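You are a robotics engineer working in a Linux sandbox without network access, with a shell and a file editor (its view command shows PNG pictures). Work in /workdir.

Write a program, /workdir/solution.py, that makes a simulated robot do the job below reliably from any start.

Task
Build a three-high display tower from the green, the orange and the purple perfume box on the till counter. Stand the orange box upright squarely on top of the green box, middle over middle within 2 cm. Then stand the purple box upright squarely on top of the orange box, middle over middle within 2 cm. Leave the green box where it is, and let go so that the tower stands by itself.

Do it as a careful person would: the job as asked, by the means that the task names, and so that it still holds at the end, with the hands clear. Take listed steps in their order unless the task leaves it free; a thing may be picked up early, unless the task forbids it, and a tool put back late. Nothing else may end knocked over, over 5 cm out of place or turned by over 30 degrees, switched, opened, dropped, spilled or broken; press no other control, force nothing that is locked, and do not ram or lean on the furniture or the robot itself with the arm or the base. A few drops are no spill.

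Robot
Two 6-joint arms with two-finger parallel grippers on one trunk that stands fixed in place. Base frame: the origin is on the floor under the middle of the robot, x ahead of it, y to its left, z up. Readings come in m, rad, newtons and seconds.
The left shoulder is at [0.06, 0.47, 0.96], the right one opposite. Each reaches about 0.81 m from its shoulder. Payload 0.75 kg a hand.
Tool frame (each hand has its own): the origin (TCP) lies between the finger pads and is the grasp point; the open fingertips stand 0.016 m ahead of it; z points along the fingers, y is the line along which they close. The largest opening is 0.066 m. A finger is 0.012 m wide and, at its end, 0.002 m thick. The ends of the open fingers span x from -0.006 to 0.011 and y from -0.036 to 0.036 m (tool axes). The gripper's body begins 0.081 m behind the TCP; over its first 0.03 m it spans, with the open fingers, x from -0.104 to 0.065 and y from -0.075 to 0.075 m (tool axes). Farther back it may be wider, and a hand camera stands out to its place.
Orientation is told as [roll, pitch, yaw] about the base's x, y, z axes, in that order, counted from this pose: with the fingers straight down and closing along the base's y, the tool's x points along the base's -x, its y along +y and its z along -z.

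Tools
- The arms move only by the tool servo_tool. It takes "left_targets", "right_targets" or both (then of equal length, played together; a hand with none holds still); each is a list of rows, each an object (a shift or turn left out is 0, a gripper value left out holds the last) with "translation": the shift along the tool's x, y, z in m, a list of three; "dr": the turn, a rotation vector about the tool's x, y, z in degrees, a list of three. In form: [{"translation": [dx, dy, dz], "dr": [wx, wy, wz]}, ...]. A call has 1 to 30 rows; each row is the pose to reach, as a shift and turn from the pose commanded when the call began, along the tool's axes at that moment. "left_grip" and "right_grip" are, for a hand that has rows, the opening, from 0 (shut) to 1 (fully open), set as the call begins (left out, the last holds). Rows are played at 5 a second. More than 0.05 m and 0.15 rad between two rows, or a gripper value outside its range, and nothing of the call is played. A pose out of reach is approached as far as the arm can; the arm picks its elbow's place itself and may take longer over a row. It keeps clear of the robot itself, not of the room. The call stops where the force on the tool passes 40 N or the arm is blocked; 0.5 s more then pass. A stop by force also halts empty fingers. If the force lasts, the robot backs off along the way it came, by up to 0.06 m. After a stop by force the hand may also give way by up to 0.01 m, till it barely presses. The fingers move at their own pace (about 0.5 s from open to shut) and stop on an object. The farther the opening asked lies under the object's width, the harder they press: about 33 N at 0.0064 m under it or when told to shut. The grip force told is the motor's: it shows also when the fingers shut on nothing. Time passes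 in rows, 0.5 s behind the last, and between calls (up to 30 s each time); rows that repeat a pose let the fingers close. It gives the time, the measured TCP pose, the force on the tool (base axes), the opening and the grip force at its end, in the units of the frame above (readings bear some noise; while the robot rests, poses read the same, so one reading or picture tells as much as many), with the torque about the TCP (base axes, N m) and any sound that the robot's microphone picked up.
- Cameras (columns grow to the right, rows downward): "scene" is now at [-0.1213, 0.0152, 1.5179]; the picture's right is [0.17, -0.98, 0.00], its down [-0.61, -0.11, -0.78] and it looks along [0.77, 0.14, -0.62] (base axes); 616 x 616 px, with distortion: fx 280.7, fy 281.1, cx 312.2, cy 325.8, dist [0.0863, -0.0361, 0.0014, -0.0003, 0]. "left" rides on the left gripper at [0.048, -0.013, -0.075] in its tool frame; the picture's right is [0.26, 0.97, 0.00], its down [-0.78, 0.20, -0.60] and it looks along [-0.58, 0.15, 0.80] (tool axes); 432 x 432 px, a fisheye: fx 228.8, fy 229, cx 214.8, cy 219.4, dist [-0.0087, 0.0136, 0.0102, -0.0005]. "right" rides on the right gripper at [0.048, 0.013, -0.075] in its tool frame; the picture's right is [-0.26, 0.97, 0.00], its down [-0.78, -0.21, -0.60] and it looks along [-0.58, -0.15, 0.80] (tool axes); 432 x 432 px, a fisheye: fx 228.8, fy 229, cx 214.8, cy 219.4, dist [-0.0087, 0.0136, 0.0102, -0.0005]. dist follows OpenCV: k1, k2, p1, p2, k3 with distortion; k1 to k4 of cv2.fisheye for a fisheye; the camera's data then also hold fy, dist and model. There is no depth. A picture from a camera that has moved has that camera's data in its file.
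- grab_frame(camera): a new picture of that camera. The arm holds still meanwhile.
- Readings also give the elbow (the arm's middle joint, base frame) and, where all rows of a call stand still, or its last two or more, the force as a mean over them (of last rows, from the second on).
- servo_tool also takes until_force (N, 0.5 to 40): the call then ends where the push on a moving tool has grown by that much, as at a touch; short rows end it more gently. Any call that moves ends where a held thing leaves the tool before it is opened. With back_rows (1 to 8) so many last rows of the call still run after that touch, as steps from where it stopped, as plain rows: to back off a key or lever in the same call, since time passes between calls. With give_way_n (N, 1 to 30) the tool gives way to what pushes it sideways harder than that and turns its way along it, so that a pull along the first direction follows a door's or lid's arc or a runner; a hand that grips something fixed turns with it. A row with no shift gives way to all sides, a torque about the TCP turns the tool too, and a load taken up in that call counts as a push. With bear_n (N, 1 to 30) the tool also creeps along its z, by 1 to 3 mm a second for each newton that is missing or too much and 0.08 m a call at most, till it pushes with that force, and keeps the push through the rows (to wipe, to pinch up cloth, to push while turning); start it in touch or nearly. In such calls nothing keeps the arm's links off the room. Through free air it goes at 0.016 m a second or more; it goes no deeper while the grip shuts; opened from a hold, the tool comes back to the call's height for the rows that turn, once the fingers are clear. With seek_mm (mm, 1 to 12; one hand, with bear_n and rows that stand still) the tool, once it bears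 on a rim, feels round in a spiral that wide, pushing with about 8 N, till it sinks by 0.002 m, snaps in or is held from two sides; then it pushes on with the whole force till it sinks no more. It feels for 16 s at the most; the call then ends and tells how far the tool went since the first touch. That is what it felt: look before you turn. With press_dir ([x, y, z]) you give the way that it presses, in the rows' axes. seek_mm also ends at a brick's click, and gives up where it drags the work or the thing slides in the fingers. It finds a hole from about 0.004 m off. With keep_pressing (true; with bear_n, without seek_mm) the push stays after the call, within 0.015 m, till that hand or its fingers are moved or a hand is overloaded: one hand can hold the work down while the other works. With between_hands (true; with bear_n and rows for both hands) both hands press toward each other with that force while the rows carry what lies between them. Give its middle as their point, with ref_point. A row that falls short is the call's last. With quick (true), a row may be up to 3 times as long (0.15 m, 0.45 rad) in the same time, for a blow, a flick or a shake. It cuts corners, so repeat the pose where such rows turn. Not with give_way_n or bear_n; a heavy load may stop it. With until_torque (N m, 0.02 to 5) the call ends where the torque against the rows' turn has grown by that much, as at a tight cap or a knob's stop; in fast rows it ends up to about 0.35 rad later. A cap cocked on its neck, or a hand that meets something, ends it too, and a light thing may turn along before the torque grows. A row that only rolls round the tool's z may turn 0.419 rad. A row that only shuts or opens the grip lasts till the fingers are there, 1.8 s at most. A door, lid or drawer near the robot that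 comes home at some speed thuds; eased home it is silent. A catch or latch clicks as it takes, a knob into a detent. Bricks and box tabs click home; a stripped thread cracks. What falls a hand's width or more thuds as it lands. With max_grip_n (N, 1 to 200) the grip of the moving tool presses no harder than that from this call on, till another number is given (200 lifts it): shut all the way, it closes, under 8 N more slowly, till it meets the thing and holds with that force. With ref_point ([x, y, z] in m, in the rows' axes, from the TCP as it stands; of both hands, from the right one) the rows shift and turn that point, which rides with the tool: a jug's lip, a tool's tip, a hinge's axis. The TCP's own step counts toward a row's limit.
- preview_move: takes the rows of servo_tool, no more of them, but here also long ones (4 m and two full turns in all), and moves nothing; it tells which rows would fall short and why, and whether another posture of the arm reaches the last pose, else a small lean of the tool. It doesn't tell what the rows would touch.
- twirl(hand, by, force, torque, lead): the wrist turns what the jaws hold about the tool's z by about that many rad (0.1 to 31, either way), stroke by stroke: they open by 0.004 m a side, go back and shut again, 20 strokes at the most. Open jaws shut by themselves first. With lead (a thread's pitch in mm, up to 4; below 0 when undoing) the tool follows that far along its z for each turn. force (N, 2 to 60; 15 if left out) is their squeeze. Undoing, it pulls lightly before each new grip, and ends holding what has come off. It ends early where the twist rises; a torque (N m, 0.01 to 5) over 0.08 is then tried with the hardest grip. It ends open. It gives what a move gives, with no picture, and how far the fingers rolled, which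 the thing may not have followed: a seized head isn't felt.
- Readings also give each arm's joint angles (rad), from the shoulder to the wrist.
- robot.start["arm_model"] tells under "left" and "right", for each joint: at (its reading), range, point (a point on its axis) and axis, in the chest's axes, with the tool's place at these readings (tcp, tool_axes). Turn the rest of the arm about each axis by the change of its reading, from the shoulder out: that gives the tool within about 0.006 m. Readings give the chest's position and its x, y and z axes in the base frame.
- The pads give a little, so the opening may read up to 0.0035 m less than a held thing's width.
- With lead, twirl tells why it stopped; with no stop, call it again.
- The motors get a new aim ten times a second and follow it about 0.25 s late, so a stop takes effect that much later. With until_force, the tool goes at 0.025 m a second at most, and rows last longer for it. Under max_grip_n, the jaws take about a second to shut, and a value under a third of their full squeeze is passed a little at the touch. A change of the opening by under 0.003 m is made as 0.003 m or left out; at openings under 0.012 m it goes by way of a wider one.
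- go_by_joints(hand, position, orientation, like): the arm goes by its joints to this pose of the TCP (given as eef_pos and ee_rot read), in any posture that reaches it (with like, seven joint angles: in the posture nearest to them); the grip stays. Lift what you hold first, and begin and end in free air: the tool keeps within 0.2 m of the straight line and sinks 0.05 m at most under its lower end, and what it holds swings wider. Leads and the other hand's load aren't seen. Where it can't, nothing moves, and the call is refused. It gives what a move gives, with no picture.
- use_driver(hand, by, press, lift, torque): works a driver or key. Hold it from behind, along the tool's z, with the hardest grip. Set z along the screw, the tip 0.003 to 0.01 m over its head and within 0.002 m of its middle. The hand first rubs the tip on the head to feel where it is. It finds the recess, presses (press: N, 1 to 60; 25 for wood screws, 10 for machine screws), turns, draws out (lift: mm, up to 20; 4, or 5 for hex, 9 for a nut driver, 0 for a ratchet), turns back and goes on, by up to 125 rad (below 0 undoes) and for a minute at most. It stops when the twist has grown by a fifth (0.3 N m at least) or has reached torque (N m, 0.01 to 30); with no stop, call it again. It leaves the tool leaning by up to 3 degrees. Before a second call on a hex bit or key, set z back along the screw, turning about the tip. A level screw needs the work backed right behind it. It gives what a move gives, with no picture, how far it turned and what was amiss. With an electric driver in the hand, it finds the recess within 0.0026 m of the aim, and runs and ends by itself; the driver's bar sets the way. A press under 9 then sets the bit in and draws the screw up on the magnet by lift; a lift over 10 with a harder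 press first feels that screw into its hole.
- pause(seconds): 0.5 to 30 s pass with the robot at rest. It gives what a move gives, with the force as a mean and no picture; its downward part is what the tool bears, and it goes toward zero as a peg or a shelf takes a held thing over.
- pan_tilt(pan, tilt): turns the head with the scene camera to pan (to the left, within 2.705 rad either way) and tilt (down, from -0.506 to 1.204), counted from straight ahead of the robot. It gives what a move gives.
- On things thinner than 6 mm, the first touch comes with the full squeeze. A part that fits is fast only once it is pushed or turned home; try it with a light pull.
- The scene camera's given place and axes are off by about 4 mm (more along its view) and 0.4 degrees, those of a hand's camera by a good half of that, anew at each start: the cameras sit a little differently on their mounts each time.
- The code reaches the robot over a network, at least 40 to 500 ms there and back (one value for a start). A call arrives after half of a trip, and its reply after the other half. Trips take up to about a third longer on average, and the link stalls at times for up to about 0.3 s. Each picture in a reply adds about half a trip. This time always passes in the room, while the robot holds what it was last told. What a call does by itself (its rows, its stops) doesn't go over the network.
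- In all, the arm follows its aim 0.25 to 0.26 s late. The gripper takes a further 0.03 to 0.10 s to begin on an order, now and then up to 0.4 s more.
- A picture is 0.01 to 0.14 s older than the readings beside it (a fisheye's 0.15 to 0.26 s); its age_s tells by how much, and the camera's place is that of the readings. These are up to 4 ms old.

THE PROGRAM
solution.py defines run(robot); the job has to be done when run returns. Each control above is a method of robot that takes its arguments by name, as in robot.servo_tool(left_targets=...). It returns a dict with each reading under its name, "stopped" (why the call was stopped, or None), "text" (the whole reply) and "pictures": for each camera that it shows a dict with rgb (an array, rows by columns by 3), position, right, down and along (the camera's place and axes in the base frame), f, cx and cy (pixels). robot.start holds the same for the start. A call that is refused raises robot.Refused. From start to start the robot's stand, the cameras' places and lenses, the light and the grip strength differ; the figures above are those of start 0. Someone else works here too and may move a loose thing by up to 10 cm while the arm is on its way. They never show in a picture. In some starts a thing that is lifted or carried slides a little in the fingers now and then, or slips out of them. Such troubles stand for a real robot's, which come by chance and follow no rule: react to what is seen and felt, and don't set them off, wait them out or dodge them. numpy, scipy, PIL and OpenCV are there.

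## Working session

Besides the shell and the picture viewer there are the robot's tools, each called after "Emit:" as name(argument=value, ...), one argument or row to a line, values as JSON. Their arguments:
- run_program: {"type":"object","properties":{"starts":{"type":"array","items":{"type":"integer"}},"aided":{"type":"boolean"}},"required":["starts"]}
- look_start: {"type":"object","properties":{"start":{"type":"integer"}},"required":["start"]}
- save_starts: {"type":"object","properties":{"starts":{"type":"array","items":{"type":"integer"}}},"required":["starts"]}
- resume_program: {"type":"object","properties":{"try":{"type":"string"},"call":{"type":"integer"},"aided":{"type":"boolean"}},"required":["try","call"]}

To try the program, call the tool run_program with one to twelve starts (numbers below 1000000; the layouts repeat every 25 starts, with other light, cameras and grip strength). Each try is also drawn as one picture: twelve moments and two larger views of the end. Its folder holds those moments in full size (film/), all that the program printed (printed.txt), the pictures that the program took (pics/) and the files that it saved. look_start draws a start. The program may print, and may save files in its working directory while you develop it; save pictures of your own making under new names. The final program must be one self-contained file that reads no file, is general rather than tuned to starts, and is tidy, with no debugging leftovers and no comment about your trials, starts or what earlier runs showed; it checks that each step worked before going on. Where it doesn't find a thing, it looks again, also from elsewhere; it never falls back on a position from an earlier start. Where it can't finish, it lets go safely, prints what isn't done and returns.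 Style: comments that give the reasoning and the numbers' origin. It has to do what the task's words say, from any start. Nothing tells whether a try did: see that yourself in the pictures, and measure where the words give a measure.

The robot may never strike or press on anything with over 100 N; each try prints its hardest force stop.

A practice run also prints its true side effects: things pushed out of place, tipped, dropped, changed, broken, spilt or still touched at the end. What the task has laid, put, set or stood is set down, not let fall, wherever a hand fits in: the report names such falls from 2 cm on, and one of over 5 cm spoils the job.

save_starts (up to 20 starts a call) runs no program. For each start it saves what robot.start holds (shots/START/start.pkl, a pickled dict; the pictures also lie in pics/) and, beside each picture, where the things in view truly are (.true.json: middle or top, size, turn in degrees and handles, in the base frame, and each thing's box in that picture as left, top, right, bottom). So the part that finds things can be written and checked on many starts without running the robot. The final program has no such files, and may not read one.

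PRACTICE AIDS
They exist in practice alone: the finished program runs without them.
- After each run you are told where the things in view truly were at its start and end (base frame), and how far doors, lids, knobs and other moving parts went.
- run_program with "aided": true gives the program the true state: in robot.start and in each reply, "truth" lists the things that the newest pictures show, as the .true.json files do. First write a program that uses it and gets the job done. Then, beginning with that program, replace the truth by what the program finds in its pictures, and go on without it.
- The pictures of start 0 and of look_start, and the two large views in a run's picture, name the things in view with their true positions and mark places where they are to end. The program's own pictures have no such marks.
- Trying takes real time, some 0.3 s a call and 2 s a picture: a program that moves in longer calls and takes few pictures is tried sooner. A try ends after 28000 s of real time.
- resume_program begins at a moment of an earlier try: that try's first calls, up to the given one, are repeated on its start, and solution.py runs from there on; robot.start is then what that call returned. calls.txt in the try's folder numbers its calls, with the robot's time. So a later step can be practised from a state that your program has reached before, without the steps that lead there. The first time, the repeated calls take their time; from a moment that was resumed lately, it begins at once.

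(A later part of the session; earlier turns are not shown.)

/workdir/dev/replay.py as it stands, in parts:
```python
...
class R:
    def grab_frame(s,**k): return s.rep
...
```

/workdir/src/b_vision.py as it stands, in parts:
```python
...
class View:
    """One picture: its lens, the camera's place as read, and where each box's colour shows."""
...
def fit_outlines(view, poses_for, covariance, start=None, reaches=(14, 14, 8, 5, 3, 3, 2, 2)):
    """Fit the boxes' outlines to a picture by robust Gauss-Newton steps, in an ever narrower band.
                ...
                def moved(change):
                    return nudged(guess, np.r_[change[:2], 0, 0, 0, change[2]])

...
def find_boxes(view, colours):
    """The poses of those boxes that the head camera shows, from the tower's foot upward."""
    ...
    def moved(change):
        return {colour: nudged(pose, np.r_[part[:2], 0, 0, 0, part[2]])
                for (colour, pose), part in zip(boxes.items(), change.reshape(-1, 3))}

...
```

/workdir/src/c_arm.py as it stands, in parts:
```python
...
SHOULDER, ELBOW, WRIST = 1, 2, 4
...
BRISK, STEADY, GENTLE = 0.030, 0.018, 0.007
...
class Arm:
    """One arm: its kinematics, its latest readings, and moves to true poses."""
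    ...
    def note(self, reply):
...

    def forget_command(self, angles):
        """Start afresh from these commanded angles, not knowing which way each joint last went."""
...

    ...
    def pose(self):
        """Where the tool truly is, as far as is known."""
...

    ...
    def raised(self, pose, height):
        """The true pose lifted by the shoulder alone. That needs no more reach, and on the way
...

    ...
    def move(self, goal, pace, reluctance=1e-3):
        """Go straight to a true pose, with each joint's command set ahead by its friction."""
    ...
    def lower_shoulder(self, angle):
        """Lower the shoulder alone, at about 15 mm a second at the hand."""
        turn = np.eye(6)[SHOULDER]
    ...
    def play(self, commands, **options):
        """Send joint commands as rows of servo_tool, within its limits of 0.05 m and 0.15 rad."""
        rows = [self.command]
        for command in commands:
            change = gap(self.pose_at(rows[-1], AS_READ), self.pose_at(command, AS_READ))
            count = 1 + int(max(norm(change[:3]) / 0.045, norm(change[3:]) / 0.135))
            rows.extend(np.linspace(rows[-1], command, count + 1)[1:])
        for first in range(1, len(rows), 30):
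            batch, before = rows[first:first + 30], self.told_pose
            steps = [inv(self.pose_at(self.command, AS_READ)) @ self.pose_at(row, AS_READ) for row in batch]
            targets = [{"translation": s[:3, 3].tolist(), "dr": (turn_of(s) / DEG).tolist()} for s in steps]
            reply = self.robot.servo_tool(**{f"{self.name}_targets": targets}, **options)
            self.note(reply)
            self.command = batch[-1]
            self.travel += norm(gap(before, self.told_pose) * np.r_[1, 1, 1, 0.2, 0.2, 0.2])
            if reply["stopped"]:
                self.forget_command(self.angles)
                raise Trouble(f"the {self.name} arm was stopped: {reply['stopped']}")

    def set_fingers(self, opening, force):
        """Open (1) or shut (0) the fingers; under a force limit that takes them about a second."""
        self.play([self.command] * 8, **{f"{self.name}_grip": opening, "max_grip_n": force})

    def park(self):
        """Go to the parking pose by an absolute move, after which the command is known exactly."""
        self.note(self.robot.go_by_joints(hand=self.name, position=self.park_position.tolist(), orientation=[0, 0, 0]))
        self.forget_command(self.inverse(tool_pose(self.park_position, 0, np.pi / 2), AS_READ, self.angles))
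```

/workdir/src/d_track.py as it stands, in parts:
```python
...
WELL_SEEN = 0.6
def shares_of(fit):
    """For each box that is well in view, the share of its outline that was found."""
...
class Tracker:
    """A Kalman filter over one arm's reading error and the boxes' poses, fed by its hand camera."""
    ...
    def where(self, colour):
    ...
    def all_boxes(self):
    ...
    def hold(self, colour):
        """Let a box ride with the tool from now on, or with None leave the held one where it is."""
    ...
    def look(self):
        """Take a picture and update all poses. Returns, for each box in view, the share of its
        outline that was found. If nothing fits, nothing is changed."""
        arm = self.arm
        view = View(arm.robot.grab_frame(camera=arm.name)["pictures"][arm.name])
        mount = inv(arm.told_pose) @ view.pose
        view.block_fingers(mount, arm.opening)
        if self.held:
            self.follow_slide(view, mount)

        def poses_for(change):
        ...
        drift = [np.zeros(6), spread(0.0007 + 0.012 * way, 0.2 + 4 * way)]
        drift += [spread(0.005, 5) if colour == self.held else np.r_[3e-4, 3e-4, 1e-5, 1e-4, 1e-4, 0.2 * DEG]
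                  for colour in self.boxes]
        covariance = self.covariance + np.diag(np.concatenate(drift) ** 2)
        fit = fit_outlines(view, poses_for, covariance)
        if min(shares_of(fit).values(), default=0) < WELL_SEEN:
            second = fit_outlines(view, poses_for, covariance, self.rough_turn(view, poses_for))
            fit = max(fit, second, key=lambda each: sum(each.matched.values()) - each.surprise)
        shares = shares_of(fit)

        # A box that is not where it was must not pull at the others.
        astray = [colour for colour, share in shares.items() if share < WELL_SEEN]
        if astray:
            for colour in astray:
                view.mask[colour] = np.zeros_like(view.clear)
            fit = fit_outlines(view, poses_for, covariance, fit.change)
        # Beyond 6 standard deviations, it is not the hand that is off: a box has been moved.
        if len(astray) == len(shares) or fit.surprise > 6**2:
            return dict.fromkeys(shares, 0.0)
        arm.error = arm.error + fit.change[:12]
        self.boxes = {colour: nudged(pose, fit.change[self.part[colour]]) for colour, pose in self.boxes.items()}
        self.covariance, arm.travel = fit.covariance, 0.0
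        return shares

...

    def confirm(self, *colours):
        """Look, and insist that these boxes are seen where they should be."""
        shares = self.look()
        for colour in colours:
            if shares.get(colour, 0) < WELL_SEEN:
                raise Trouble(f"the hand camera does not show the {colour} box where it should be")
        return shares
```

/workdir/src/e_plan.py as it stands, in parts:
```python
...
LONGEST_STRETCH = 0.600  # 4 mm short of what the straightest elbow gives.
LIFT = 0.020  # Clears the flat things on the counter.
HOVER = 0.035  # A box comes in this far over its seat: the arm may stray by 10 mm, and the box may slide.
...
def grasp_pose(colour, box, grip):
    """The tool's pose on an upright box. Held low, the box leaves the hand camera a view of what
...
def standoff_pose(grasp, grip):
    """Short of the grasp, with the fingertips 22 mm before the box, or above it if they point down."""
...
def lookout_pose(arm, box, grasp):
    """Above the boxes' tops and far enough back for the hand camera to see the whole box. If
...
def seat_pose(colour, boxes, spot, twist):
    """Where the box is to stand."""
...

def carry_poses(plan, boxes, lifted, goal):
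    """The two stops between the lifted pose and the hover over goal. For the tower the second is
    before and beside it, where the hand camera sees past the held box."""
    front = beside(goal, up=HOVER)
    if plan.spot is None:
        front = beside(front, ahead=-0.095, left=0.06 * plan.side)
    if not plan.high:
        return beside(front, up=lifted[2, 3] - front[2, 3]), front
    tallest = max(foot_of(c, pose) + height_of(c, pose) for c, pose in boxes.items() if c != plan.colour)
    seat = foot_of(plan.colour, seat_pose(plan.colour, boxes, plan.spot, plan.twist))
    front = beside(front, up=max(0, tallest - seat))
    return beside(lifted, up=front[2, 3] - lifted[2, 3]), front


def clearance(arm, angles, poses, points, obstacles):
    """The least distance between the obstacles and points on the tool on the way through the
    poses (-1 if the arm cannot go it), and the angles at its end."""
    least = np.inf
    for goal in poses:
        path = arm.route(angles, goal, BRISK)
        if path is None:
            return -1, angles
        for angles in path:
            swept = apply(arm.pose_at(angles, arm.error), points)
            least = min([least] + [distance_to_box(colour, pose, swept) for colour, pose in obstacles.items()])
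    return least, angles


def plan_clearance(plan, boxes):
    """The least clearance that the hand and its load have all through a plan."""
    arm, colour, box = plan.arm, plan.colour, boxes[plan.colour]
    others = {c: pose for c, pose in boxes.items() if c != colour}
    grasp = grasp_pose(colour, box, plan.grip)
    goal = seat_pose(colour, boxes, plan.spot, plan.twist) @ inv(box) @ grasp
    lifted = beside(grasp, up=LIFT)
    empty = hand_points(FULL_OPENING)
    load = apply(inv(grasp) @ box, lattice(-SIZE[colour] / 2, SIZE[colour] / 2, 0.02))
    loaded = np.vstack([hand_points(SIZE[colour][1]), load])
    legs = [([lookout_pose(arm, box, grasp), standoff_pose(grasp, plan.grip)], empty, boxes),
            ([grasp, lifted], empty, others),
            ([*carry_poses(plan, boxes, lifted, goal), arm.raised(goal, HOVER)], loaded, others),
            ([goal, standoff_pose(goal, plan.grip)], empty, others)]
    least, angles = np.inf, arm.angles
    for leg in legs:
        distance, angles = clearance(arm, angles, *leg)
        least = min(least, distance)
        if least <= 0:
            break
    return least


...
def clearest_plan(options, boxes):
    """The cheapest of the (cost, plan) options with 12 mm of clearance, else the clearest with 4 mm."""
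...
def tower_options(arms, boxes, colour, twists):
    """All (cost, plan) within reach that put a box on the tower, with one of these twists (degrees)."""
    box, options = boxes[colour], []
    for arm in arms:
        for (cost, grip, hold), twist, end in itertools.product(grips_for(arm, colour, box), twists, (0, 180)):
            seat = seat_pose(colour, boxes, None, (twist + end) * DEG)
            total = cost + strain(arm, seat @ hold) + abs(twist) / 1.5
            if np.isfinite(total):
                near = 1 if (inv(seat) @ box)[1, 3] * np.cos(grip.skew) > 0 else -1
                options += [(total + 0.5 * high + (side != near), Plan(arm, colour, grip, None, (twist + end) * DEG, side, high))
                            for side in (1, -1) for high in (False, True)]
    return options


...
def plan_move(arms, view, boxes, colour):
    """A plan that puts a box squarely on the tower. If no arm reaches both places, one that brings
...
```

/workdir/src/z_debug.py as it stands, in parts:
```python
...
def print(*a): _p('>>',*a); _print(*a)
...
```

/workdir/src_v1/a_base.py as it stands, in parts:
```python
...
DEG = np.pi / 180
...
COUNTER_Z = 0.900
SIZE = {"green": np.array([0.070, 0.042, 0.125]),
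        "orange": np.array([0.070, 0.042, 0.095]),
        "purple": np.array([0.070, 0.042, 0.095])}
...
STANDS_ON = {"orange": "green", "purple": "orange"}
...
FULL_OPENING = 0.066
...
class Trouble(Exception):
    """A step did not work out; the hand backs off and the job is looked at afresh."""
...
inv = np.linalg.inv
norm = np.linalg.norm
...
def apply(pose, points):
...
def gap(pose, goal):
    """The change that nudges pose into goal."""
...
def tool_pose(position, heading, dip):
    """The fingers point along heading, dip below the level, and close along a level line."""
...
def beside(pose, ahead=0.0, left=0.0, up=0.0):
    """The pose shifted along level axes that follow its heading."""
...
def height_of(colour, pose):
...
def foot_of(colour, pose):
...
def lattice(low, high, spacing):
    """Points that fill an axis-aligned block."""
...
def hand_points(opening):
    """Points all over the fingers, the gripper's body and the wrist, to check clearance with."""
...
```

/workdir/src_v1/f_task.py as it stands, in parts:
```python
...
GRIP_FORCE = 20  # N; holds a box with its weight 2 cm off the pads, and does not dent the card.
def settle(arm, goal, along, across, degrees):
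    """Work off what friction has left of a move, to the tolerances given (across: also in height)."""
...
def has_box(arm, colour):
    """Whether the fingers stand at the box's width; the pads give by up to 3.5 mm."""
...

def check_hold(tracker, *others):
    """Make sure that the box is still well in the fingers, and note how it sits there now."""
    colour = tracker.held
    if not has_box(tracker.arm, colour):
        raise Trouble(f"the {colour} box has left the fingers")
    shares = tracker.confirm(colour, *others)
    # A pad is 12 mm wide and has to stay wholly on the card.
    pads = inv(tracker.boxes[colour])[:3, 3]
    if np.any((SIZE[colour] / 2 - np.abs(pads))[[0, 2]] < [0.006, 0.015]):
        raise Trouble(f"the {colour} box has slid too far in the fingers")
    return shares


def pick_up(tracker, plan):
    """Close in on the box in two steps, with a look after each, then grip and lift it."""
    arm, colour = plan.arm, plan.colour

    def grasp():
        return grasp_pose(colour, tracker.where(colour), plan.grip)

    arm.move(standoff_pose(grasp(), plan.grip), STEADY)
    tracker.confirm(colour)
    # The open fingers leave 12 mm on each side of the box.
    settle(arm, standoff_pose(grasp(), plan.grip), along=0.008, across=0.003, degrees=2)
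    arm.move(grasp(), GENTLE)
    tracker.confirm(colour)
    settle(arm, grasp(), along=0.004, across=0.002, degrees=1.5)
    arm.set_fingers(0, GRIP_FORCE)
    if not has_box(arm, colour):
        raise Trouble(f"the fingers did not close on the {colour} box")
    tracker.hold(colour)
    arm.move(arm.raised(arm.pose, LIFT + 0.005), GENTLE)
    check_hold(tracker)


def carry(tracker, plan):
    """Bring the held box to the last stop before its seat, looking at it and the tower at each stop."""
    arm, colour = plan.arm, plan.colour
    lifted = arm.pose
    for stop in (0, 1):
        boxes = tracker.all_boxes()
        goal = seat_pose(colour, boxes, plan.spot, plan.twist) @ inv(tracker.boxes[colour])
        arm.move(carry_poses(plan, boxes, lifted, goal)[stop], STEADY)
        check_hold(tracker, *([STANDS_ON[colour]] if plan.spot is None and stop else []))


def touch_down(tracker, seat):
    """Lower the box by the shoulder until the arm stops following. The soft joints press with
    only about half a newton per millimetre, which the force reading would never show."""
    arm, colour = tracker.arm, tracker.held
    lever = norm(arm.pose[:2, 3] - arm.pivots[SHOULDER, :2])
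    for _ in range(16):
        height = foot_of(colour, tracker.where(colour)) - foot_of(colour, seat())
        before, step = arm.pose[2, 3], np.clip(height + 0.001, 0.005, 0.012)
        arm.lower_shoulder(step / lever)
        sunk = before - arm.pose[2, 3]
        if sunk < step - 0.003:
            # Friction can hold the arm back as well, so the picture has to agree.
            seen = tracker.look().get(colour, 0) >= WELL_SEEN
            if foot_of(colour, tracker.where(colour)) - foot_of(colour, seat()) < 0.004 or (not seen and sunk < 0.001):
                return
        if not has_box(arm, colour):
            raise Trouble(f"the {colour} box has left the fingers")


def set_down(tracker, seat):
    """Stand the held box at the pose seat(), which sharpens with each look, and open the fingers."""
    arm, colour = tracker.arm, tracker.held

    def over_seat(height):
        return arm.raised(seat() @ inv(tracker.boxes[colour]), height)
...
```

```bash
cd /workdir && python3 - <<'E'
def sub(f,a,b,n=1):
    s=open(f).read(); assert s.count(a)>=1,(f,a); open(f,'w').write(s.replace(a,b,n))
def between(f,a,b,new):
    s=open(f).read(); i=s.index(a); j=s.index(b,i); open(f,'w').write(s[:i]+new+s[j:])
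f='src/e_plan.py'
sub(f,"LIFT = 0.020  # Clears the flat things on the counter.","LIFT = 0.028  # Clears the flat things on the counter, also if the arm falls 10 mm short.")
between(f,"def carry_poses","def clearance",'''def carry_stops(plan, boxes):
    """The box's poses on its way, from lifted off its place to the last stop before its seat.
    For the tower that stop is before and beside it, where the hand camera sees past the held box."""
    box, seat = boxes[plan.colour], seat_pose(plan.colour, boxes, plan.spot, plan.twist)
    last = beside(seat, ahead=-0.095 * plan.end, left=0.06 * plan.side) if plan.spot is None else beside(seat, up=LIFT)
    stops = [beside(box, up=LIFT)]
    if plan.high:
        tallest = max(foot_of(c, pose) + height_of(c, pose) for c, pose in boxes.items() if c != plan.colour)
        stops.append(beside(box, up=max(0, tallest - foot_of(plan.colour, box)) + HOVER))
    return [*stops, beside(last, up=stops[-1][2, 3] - last[2, 3]), last]


''')
sub(f,"ahead=-0.095 * plan.end","ahead=-0.095 * np.cos(plan.grip.skew)")
sub(f,'''    last = beside(seat, ahead=-0.095 * np.cos(plan.grip.skew), left=0.06 * plan.side) if plan.spot is None else beside(seat, up=LIFT)
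''','''    if plan.spot is None:
        last = beside(seat, ahead=-0.095 * np.cos(plan.grip.skew), left=0.06 * plan.side)
    else:
        last = beside(seat, up=LIFT)
''')
between(f,"    goal = seat_pose(colour, boxes, plan.spot, plan.twist) @ inv(box) @ grasp","    least, angles = np.inf, arm.angles",'''    hold = inv(box) @ grasp
    stops = [stop @ hold for stop in carry_stops(plan, boxes)]
    goal = seat_pose(colour, boxes, plan.spot, plan.twist) @ hold
    empty = hand_points(FULL_OPENING)
    load = apply(inv(hold), lattice(-SIZE[colour] / 2, SIZE[colour] / 2, 0.02))
    loaded = np.vstack([hand_points(SIZE[colour][1]), load])
    legs = [([lookout_pose(arm, box, grasp), standoff_pose(grasp, plan.grip)], empty, boxes),
            ([grasp, stops[0]], empty, others),
            ([*stops[1:], beside(stops[-1], up=HOVER), arm.raised(goal, HOVER)], loaded, others),
            ([goal, standoff_pose(goal, plan.grip)], empty, others)]
''')
sub(f,"near = 1 if (inv(seat) @ box)[1, 3] * np.cos(grip.skew) > 0 else -1","near = 1 if (inv(seat) @ box)[1, 3] > 0 else -1")

f='src/d_track.py'
sub(f,'''        """Take a picture and update all poses. Returns, for each box in view, the share of its
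        outline that was found. If nothing fits, nothing is changed."""''','''        """Take a picture and update all poses; if nothing fits, nothing is changed. Returns the
        boxes that are seen in their places, and those that are plainly gone from them."""''')
between(f,"        shares = shares_of(fit)\n","        arm.error = arm.error",'''        seen = {colour for colour, share in shares_of(fit).items() if share >= WELL_SEEN}
        astray = shares_of(fit).keys() - seen
        # A shadow or a reflection may swallow one edge, which has up to 30 points.
        gone = {colour for colour in astray if fit.expected[colour] - fit.matched[colour] > 40}

        # A box that is not where it was must not pull at the others.
        if astray:
            for colour in astray:
                view.mask[colour] = np.zeros_like(view.clear)
            fit = fit_outlines(view, poses_for, covariance, fit.change)
        # Beyond 6 standard deviations, it is not the hand that is off: a box has been moved.
        if not seen or fit.surprise > 6**2:
            return seen & {self.held}, gone | seen - {self.held}
''')
sub(f,'''        self.covariance, arm.travel = fit.covariance, 0.0
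        return shares''','''        self.covariance, arm.travel = fit.covariance, 0.0
        return seen, gone''')
s=open(f).read(); i=s.index("    def confirm")
open(f,'w').write(s[:i]+'''    def confirm(self, *colours):
        """Look, and insist that these boxes are seen where they should be and that none is gone."""
        seen, gone = self.look()
        for colour in sorted(gone | set(colours) - seen):
            raise Trouble(f"the hand camera does not show the {colour} box where it should be")

''')

f='src/f_task.py'
between(f,"def check_hold","def pick_up",'''def check_grip(tracker):
    if not has_box(tracker.arm, tracker.held):
        raise Trouble(f"the {tracker.held} box has left the fingers")


def check_hold(tracker):
    """Make sure that the box is still in the fingers, and note how it sits there now."""
    check_grip(tracker)
    if tracker.held not in tracker.look()[0]:
        raise Trouble(f"the hand camera does not show how the {tracker.held} box sits in the fingers")


''')
s=open(f).read(); i=s.index("    tracker.hold(colour)\n")
s=s[:i].replace("then grip and lift it.","then grip it.")+'''    tracker.hold(colour)


def carry(tracker, plan, trail):
    """Bring the held box to the last stop before its seat, with a look at each stop. The stops
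    that it has passed are added to trail."""
    arm, colour = plan.arm, plan.colour
    gripped = inv(tracker.boxes[colour])[:3, 3]
    stops = carry_stops(plan, tracker.all_boxes())
    for stop in stops:
        # A box that has slid by a pad's width is gripped anew before it goes any higher.
        if norm(inv(tracker.boxes[colour])[:3, 3] - gripped) > 0.012:
            raise Trouble(f"the {colour} box has slid in the fingers")
        arm.move(stop @ inv(tracker.boxes[colour]), STEADY if trail else GENTLE)
        trail.append(stop)
        check_grip(tracker)
        tracker.confirm(colour, *([STANDS_ON[colour]] if plan.spot is None and stop is stops[-1] else []))


def touch_down(tracker, seat):
    """Lower the box by the shoulder until the arm stops following. The soft joints press with
    only about half a newton per millimetre, which the force reading would never show."""
    arm, colour = tracker.arm, tracker.held
    lever = norm(arm.pose[:2, 3] - arm.pivots[SHOULDER, :2])

    def height():
        return foot_of(colour, tracker.where(colour)) - foot_of(colour, seat())

    lag = 0.0
    while lag < 0.03 and height() > -0.015:
        before, step = arm.pose[2, 3], np.clip(height() + 0.001, 0.005, 0.012)
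        arm.lower_shoulder(step / lever)
        check_grip(tracker)
        short = step - (before - arm.pose[2, 3])
        lag += max(0, short)
        if short > 0.003 or height() < -0.005:
            tracker.look()
            # Friction can hold the arm back as well, so after a small lag the picture has to agree closely.
            if short > 0.003 and height() < 0.002 + lag / 3:
                return
    raise Trouble(f"the {colour} box does not come to rest on its seat")


def set_down(tracker, seat, trail):
    """Stand the held box at the pose seat(), which sharpens with each look."""
    arm, colour = tracker.arm, tracker.held

    def over_seat(height):
        return arm.raised(seat() @ inv(tracker.boxes[colour]), height)

    # The box has to be seen well above the seat's edge before it crosses it.
    for _ in range(3):
        short = foot_of(colour, seat()) + HOVER - foot_of(colour, tracker.where(colour))
        if short < 0.012:
            break
        arm.move(beside(arm.pose, up=short), STEADY)
        check_hold(tracker)
    else:
        raise Trouble(f"the {colour} box does not rise over its seat")
    trail.append(tracker.where(colour))
    arm.move(over_seat(HOVER), STEADY)
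    trail.append(tracker.where(colour))
    check_hold(tracker)
    arm.move(over_seat(0.010), GENTLE, reluctance=0.04)
    check_hold(tracker)
    settle(arm, over_seat(0.008), along=0.006, across=0.003, degrees=1.5)
    miss = gap(seat(), tracker.where(colour))
    # Half of the 2 cm allowed; a box that leans by less than 6 degrees rocks back onto its foot.
    if norm(miss[:2]) > 0.010 or norm(miss[3:5]) > 6 * DEG:
        raise Trouble(f"the {colour} box cannot be brought over its seat in this grip")
    touch_down(tracker, seat)


def put_back(tracker, origin, trail):
    """Take a box that is still held back along its trail and stand it where it came from,
    unless it has slid down onto the counter already."""
    arm, colour = tracker.arm, tracker.held
    if not colour or not has_box(arm, colour):
        return
    tracker.look()
    if foot_of(colour, tracker.where(colour)) < COUNTER_Z + 0.004:
        return
    while trail:
        arm.move(trail.pop() @ inv(tracker.boxes[colour]), STEADY)
        tracker.look()
    touch_down(tracker, lambda: origin)


def let_go(tracker):
    arm = tracker.arm
    if arm.opening < FULL_OPENING - 0.003:
        arm.set_fingers(1, GRIP_FORCE)
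    if arm.opening < FULL_OPENING - 0.006:
        raise Trouble("the fingers did not open")
    if tracker.held:
        tracker.hold(None)


def withdraw(tracker, grip):
    """Draw the open fingers straight back from whatever is between them, then park the arm."""
    arm = tracker.arm
    arm.move(standoff_pose(arm.pose, grip), GENTLE)
    park = tool_pose(arm.park_position, 0, np.pi / 2)
    ways = [[beside(arm.pose, ahead=-back, up=max(0, z - arm.pose[2, 3])), park]
            for back, z in ((0.07, 1.10), (0.12, 1.10), (0.07, 1.20), (0.07, 1.03), (0.0, 1.20), (0.0, 1.10))]
    points, boxes = hand_points(FULL_OPENING), tracker.all_boxes()
    way = max(ways, key=lambda poses: min(0.025, clearance(arm, arm.angles, poses, points, boxes)[0]))
    arm.move(way[0], STEADY)
    arm.move(way[1], BRISK)
    arm.park()


def persist(step, *arguments):
    """Give a step that has no way back up to three goes. Returns whether it worked."""
    for _ in range(3):
        try:
            step(*arguments)
            return True
        except Trouble as trouble:
            print(f"Once more, as {trouble}.")
    return False


def move_box(plan, boxes):
    """Carry out a plan, or as much of it as works. Returns whether the hand is empty and parked."""
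    arm, colour, box = plan.arm, plan.colour, boxes[plan.colour]
    tracker, trail = Tracker(arm, boxes), []
    try:
        arm.move(lookout_pose(arm, box, grasp_pose(colour, box, plan.grip)), BRISK)
        tracker.confirm(colour)
        if plan.spot is None:
            # With the reading error known, the reach can be judged to a few millimetres.
            boxes = tracker.all_boxes()
            twist = (plan.twist / DEG + 90) % 180 - 90
            plan = clearest_plan(tower_options([arm], boxes, colour, {0, 2, -2, 4, -4, twist}), boxes) or plan
        pick_up(tracker, plan)
        carry(tracker, plan, trail)
        set_down(tracker, lambda: seat_pose(colour, tracker.boxes, plan.spot, plan.twist), trail)
    except Trouble as trouble:
        print(f"Starting over, as {trouble}.")
        persist(put_back, tracker, box, trail)
    return persist(let_go, tracker) and persist(withdraw, tracker, plan.grip)


# ----------------------------------------------------------------------------------- the job

def survey(robot):
    """Find all three boxes with the head camera, turning the head if one is missing."""
    sightings = []
    for pan, tilt in ((0, 0.7), (0.4, 0.85), (-0.4, 0.85), (0.7, 0.5), (-0.7, 0.5)):
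        robot.pan_tilt(pan=pan, tilt=tilt)
        view = View(robot.grab_frame(camera="scene")["pictures"]["scene"])
        sightings.append((view, find_boxes(view, SIZE)))
        if len(sightings[-1][1]) == len(SIZE):
            break
    return max(sightings, key=lambda sighting: len(sighting[1]))


def upright(pose):
    return pose[2, 2] > 0.9


def offset_of(colour, boxes):
    """How far a box's middle is beside that of the box under it; infinite if it does not stand on it."""
    if colour not in boxes or STANDS_ON[colour] not in boxes:
        return np.inf
    miss = gap(seat_pose(colour, boxes, None, 0), boxes[colour])
    return norm(miss[:2]) if upright(boxes[colour]) and abs(miss[2]) < 0.01 else np.inf


def run(robot):
    arms = [Arm(robot, name) for name in ("left", "right")]
    ready = all([persist(arm.park) for arm in arms])
    for turns_left in reversed(range(16)):
        view, boxes = survey(robot)
        # The head camera measures an offset to about 4 mm, so 15 mm keeps within the 2 cm allowed.
        undone = [colour for colour in STANDS_ON if offset_of(colour, boxes) > 0.015]
        if not (undone and ready and turns_left):
            break
        needed = (undone[0], STANDS_ON[undone[0]])
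        if not all(colour in boxes and upright(boxes[colour]) for colour in needed):
            break
        plan = plan_move(arms, view, boxes, undone[0])
        if plan is None:
            break
        ready = move_box(plan, boxes)
    for colour in undone:
        print(f"Not done: the {colour} box does not stand on the middle of the {STANDS_ON[colour]} one.")
    if not undone:
        print("The tower stands.")
'''
open(f,'w').write(s)
f='src/c_arm.py'
sub(f,'''        self.note(self.robot.go_by_joints(hand=self.name, position=self.park_position.tolist(), orientation=[0, 0, 0]))
''','''        self.call(self.robot.go_by_joints, hand=self.name, position=self.park_position.tolist(), orientation=[0, 0, 0])
''')
between(f,"            reply = self.robot.servo_tool","    def set_fingers",'''            self.call(self.robot.servo_tool, **{f"{self.name}_targets": targets}, **options)
            self.command = batch[-1]

    def call(self, control, **arguments):
        """Use a control that moves the arm; a refusal or a stop is trouble."""
        before = self.told_pose
        try:
            reply = control(**arguments)
        except self.robot.Refused as refusal:
            raise Trouble(f"a move of the {self.name} arm was refused ({refusal})") from refusal
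        self.note(reply)
        self.travel += norm(gap(before, self.told_pose) * np.r_[1, 1, 1, 0.2, 0.2, 0.2])
        if reply["stopped"]:
            self.forget_command(self.angles)
            raise Trouble(f"the {self.name} arm was {reply['stopped']}")

''')
sub(f,"batch, before = rows[first:first + 30], self.told_pose","batch = rows[first:first + 30]")
E
./build.sh
```

```text
(no output)
```

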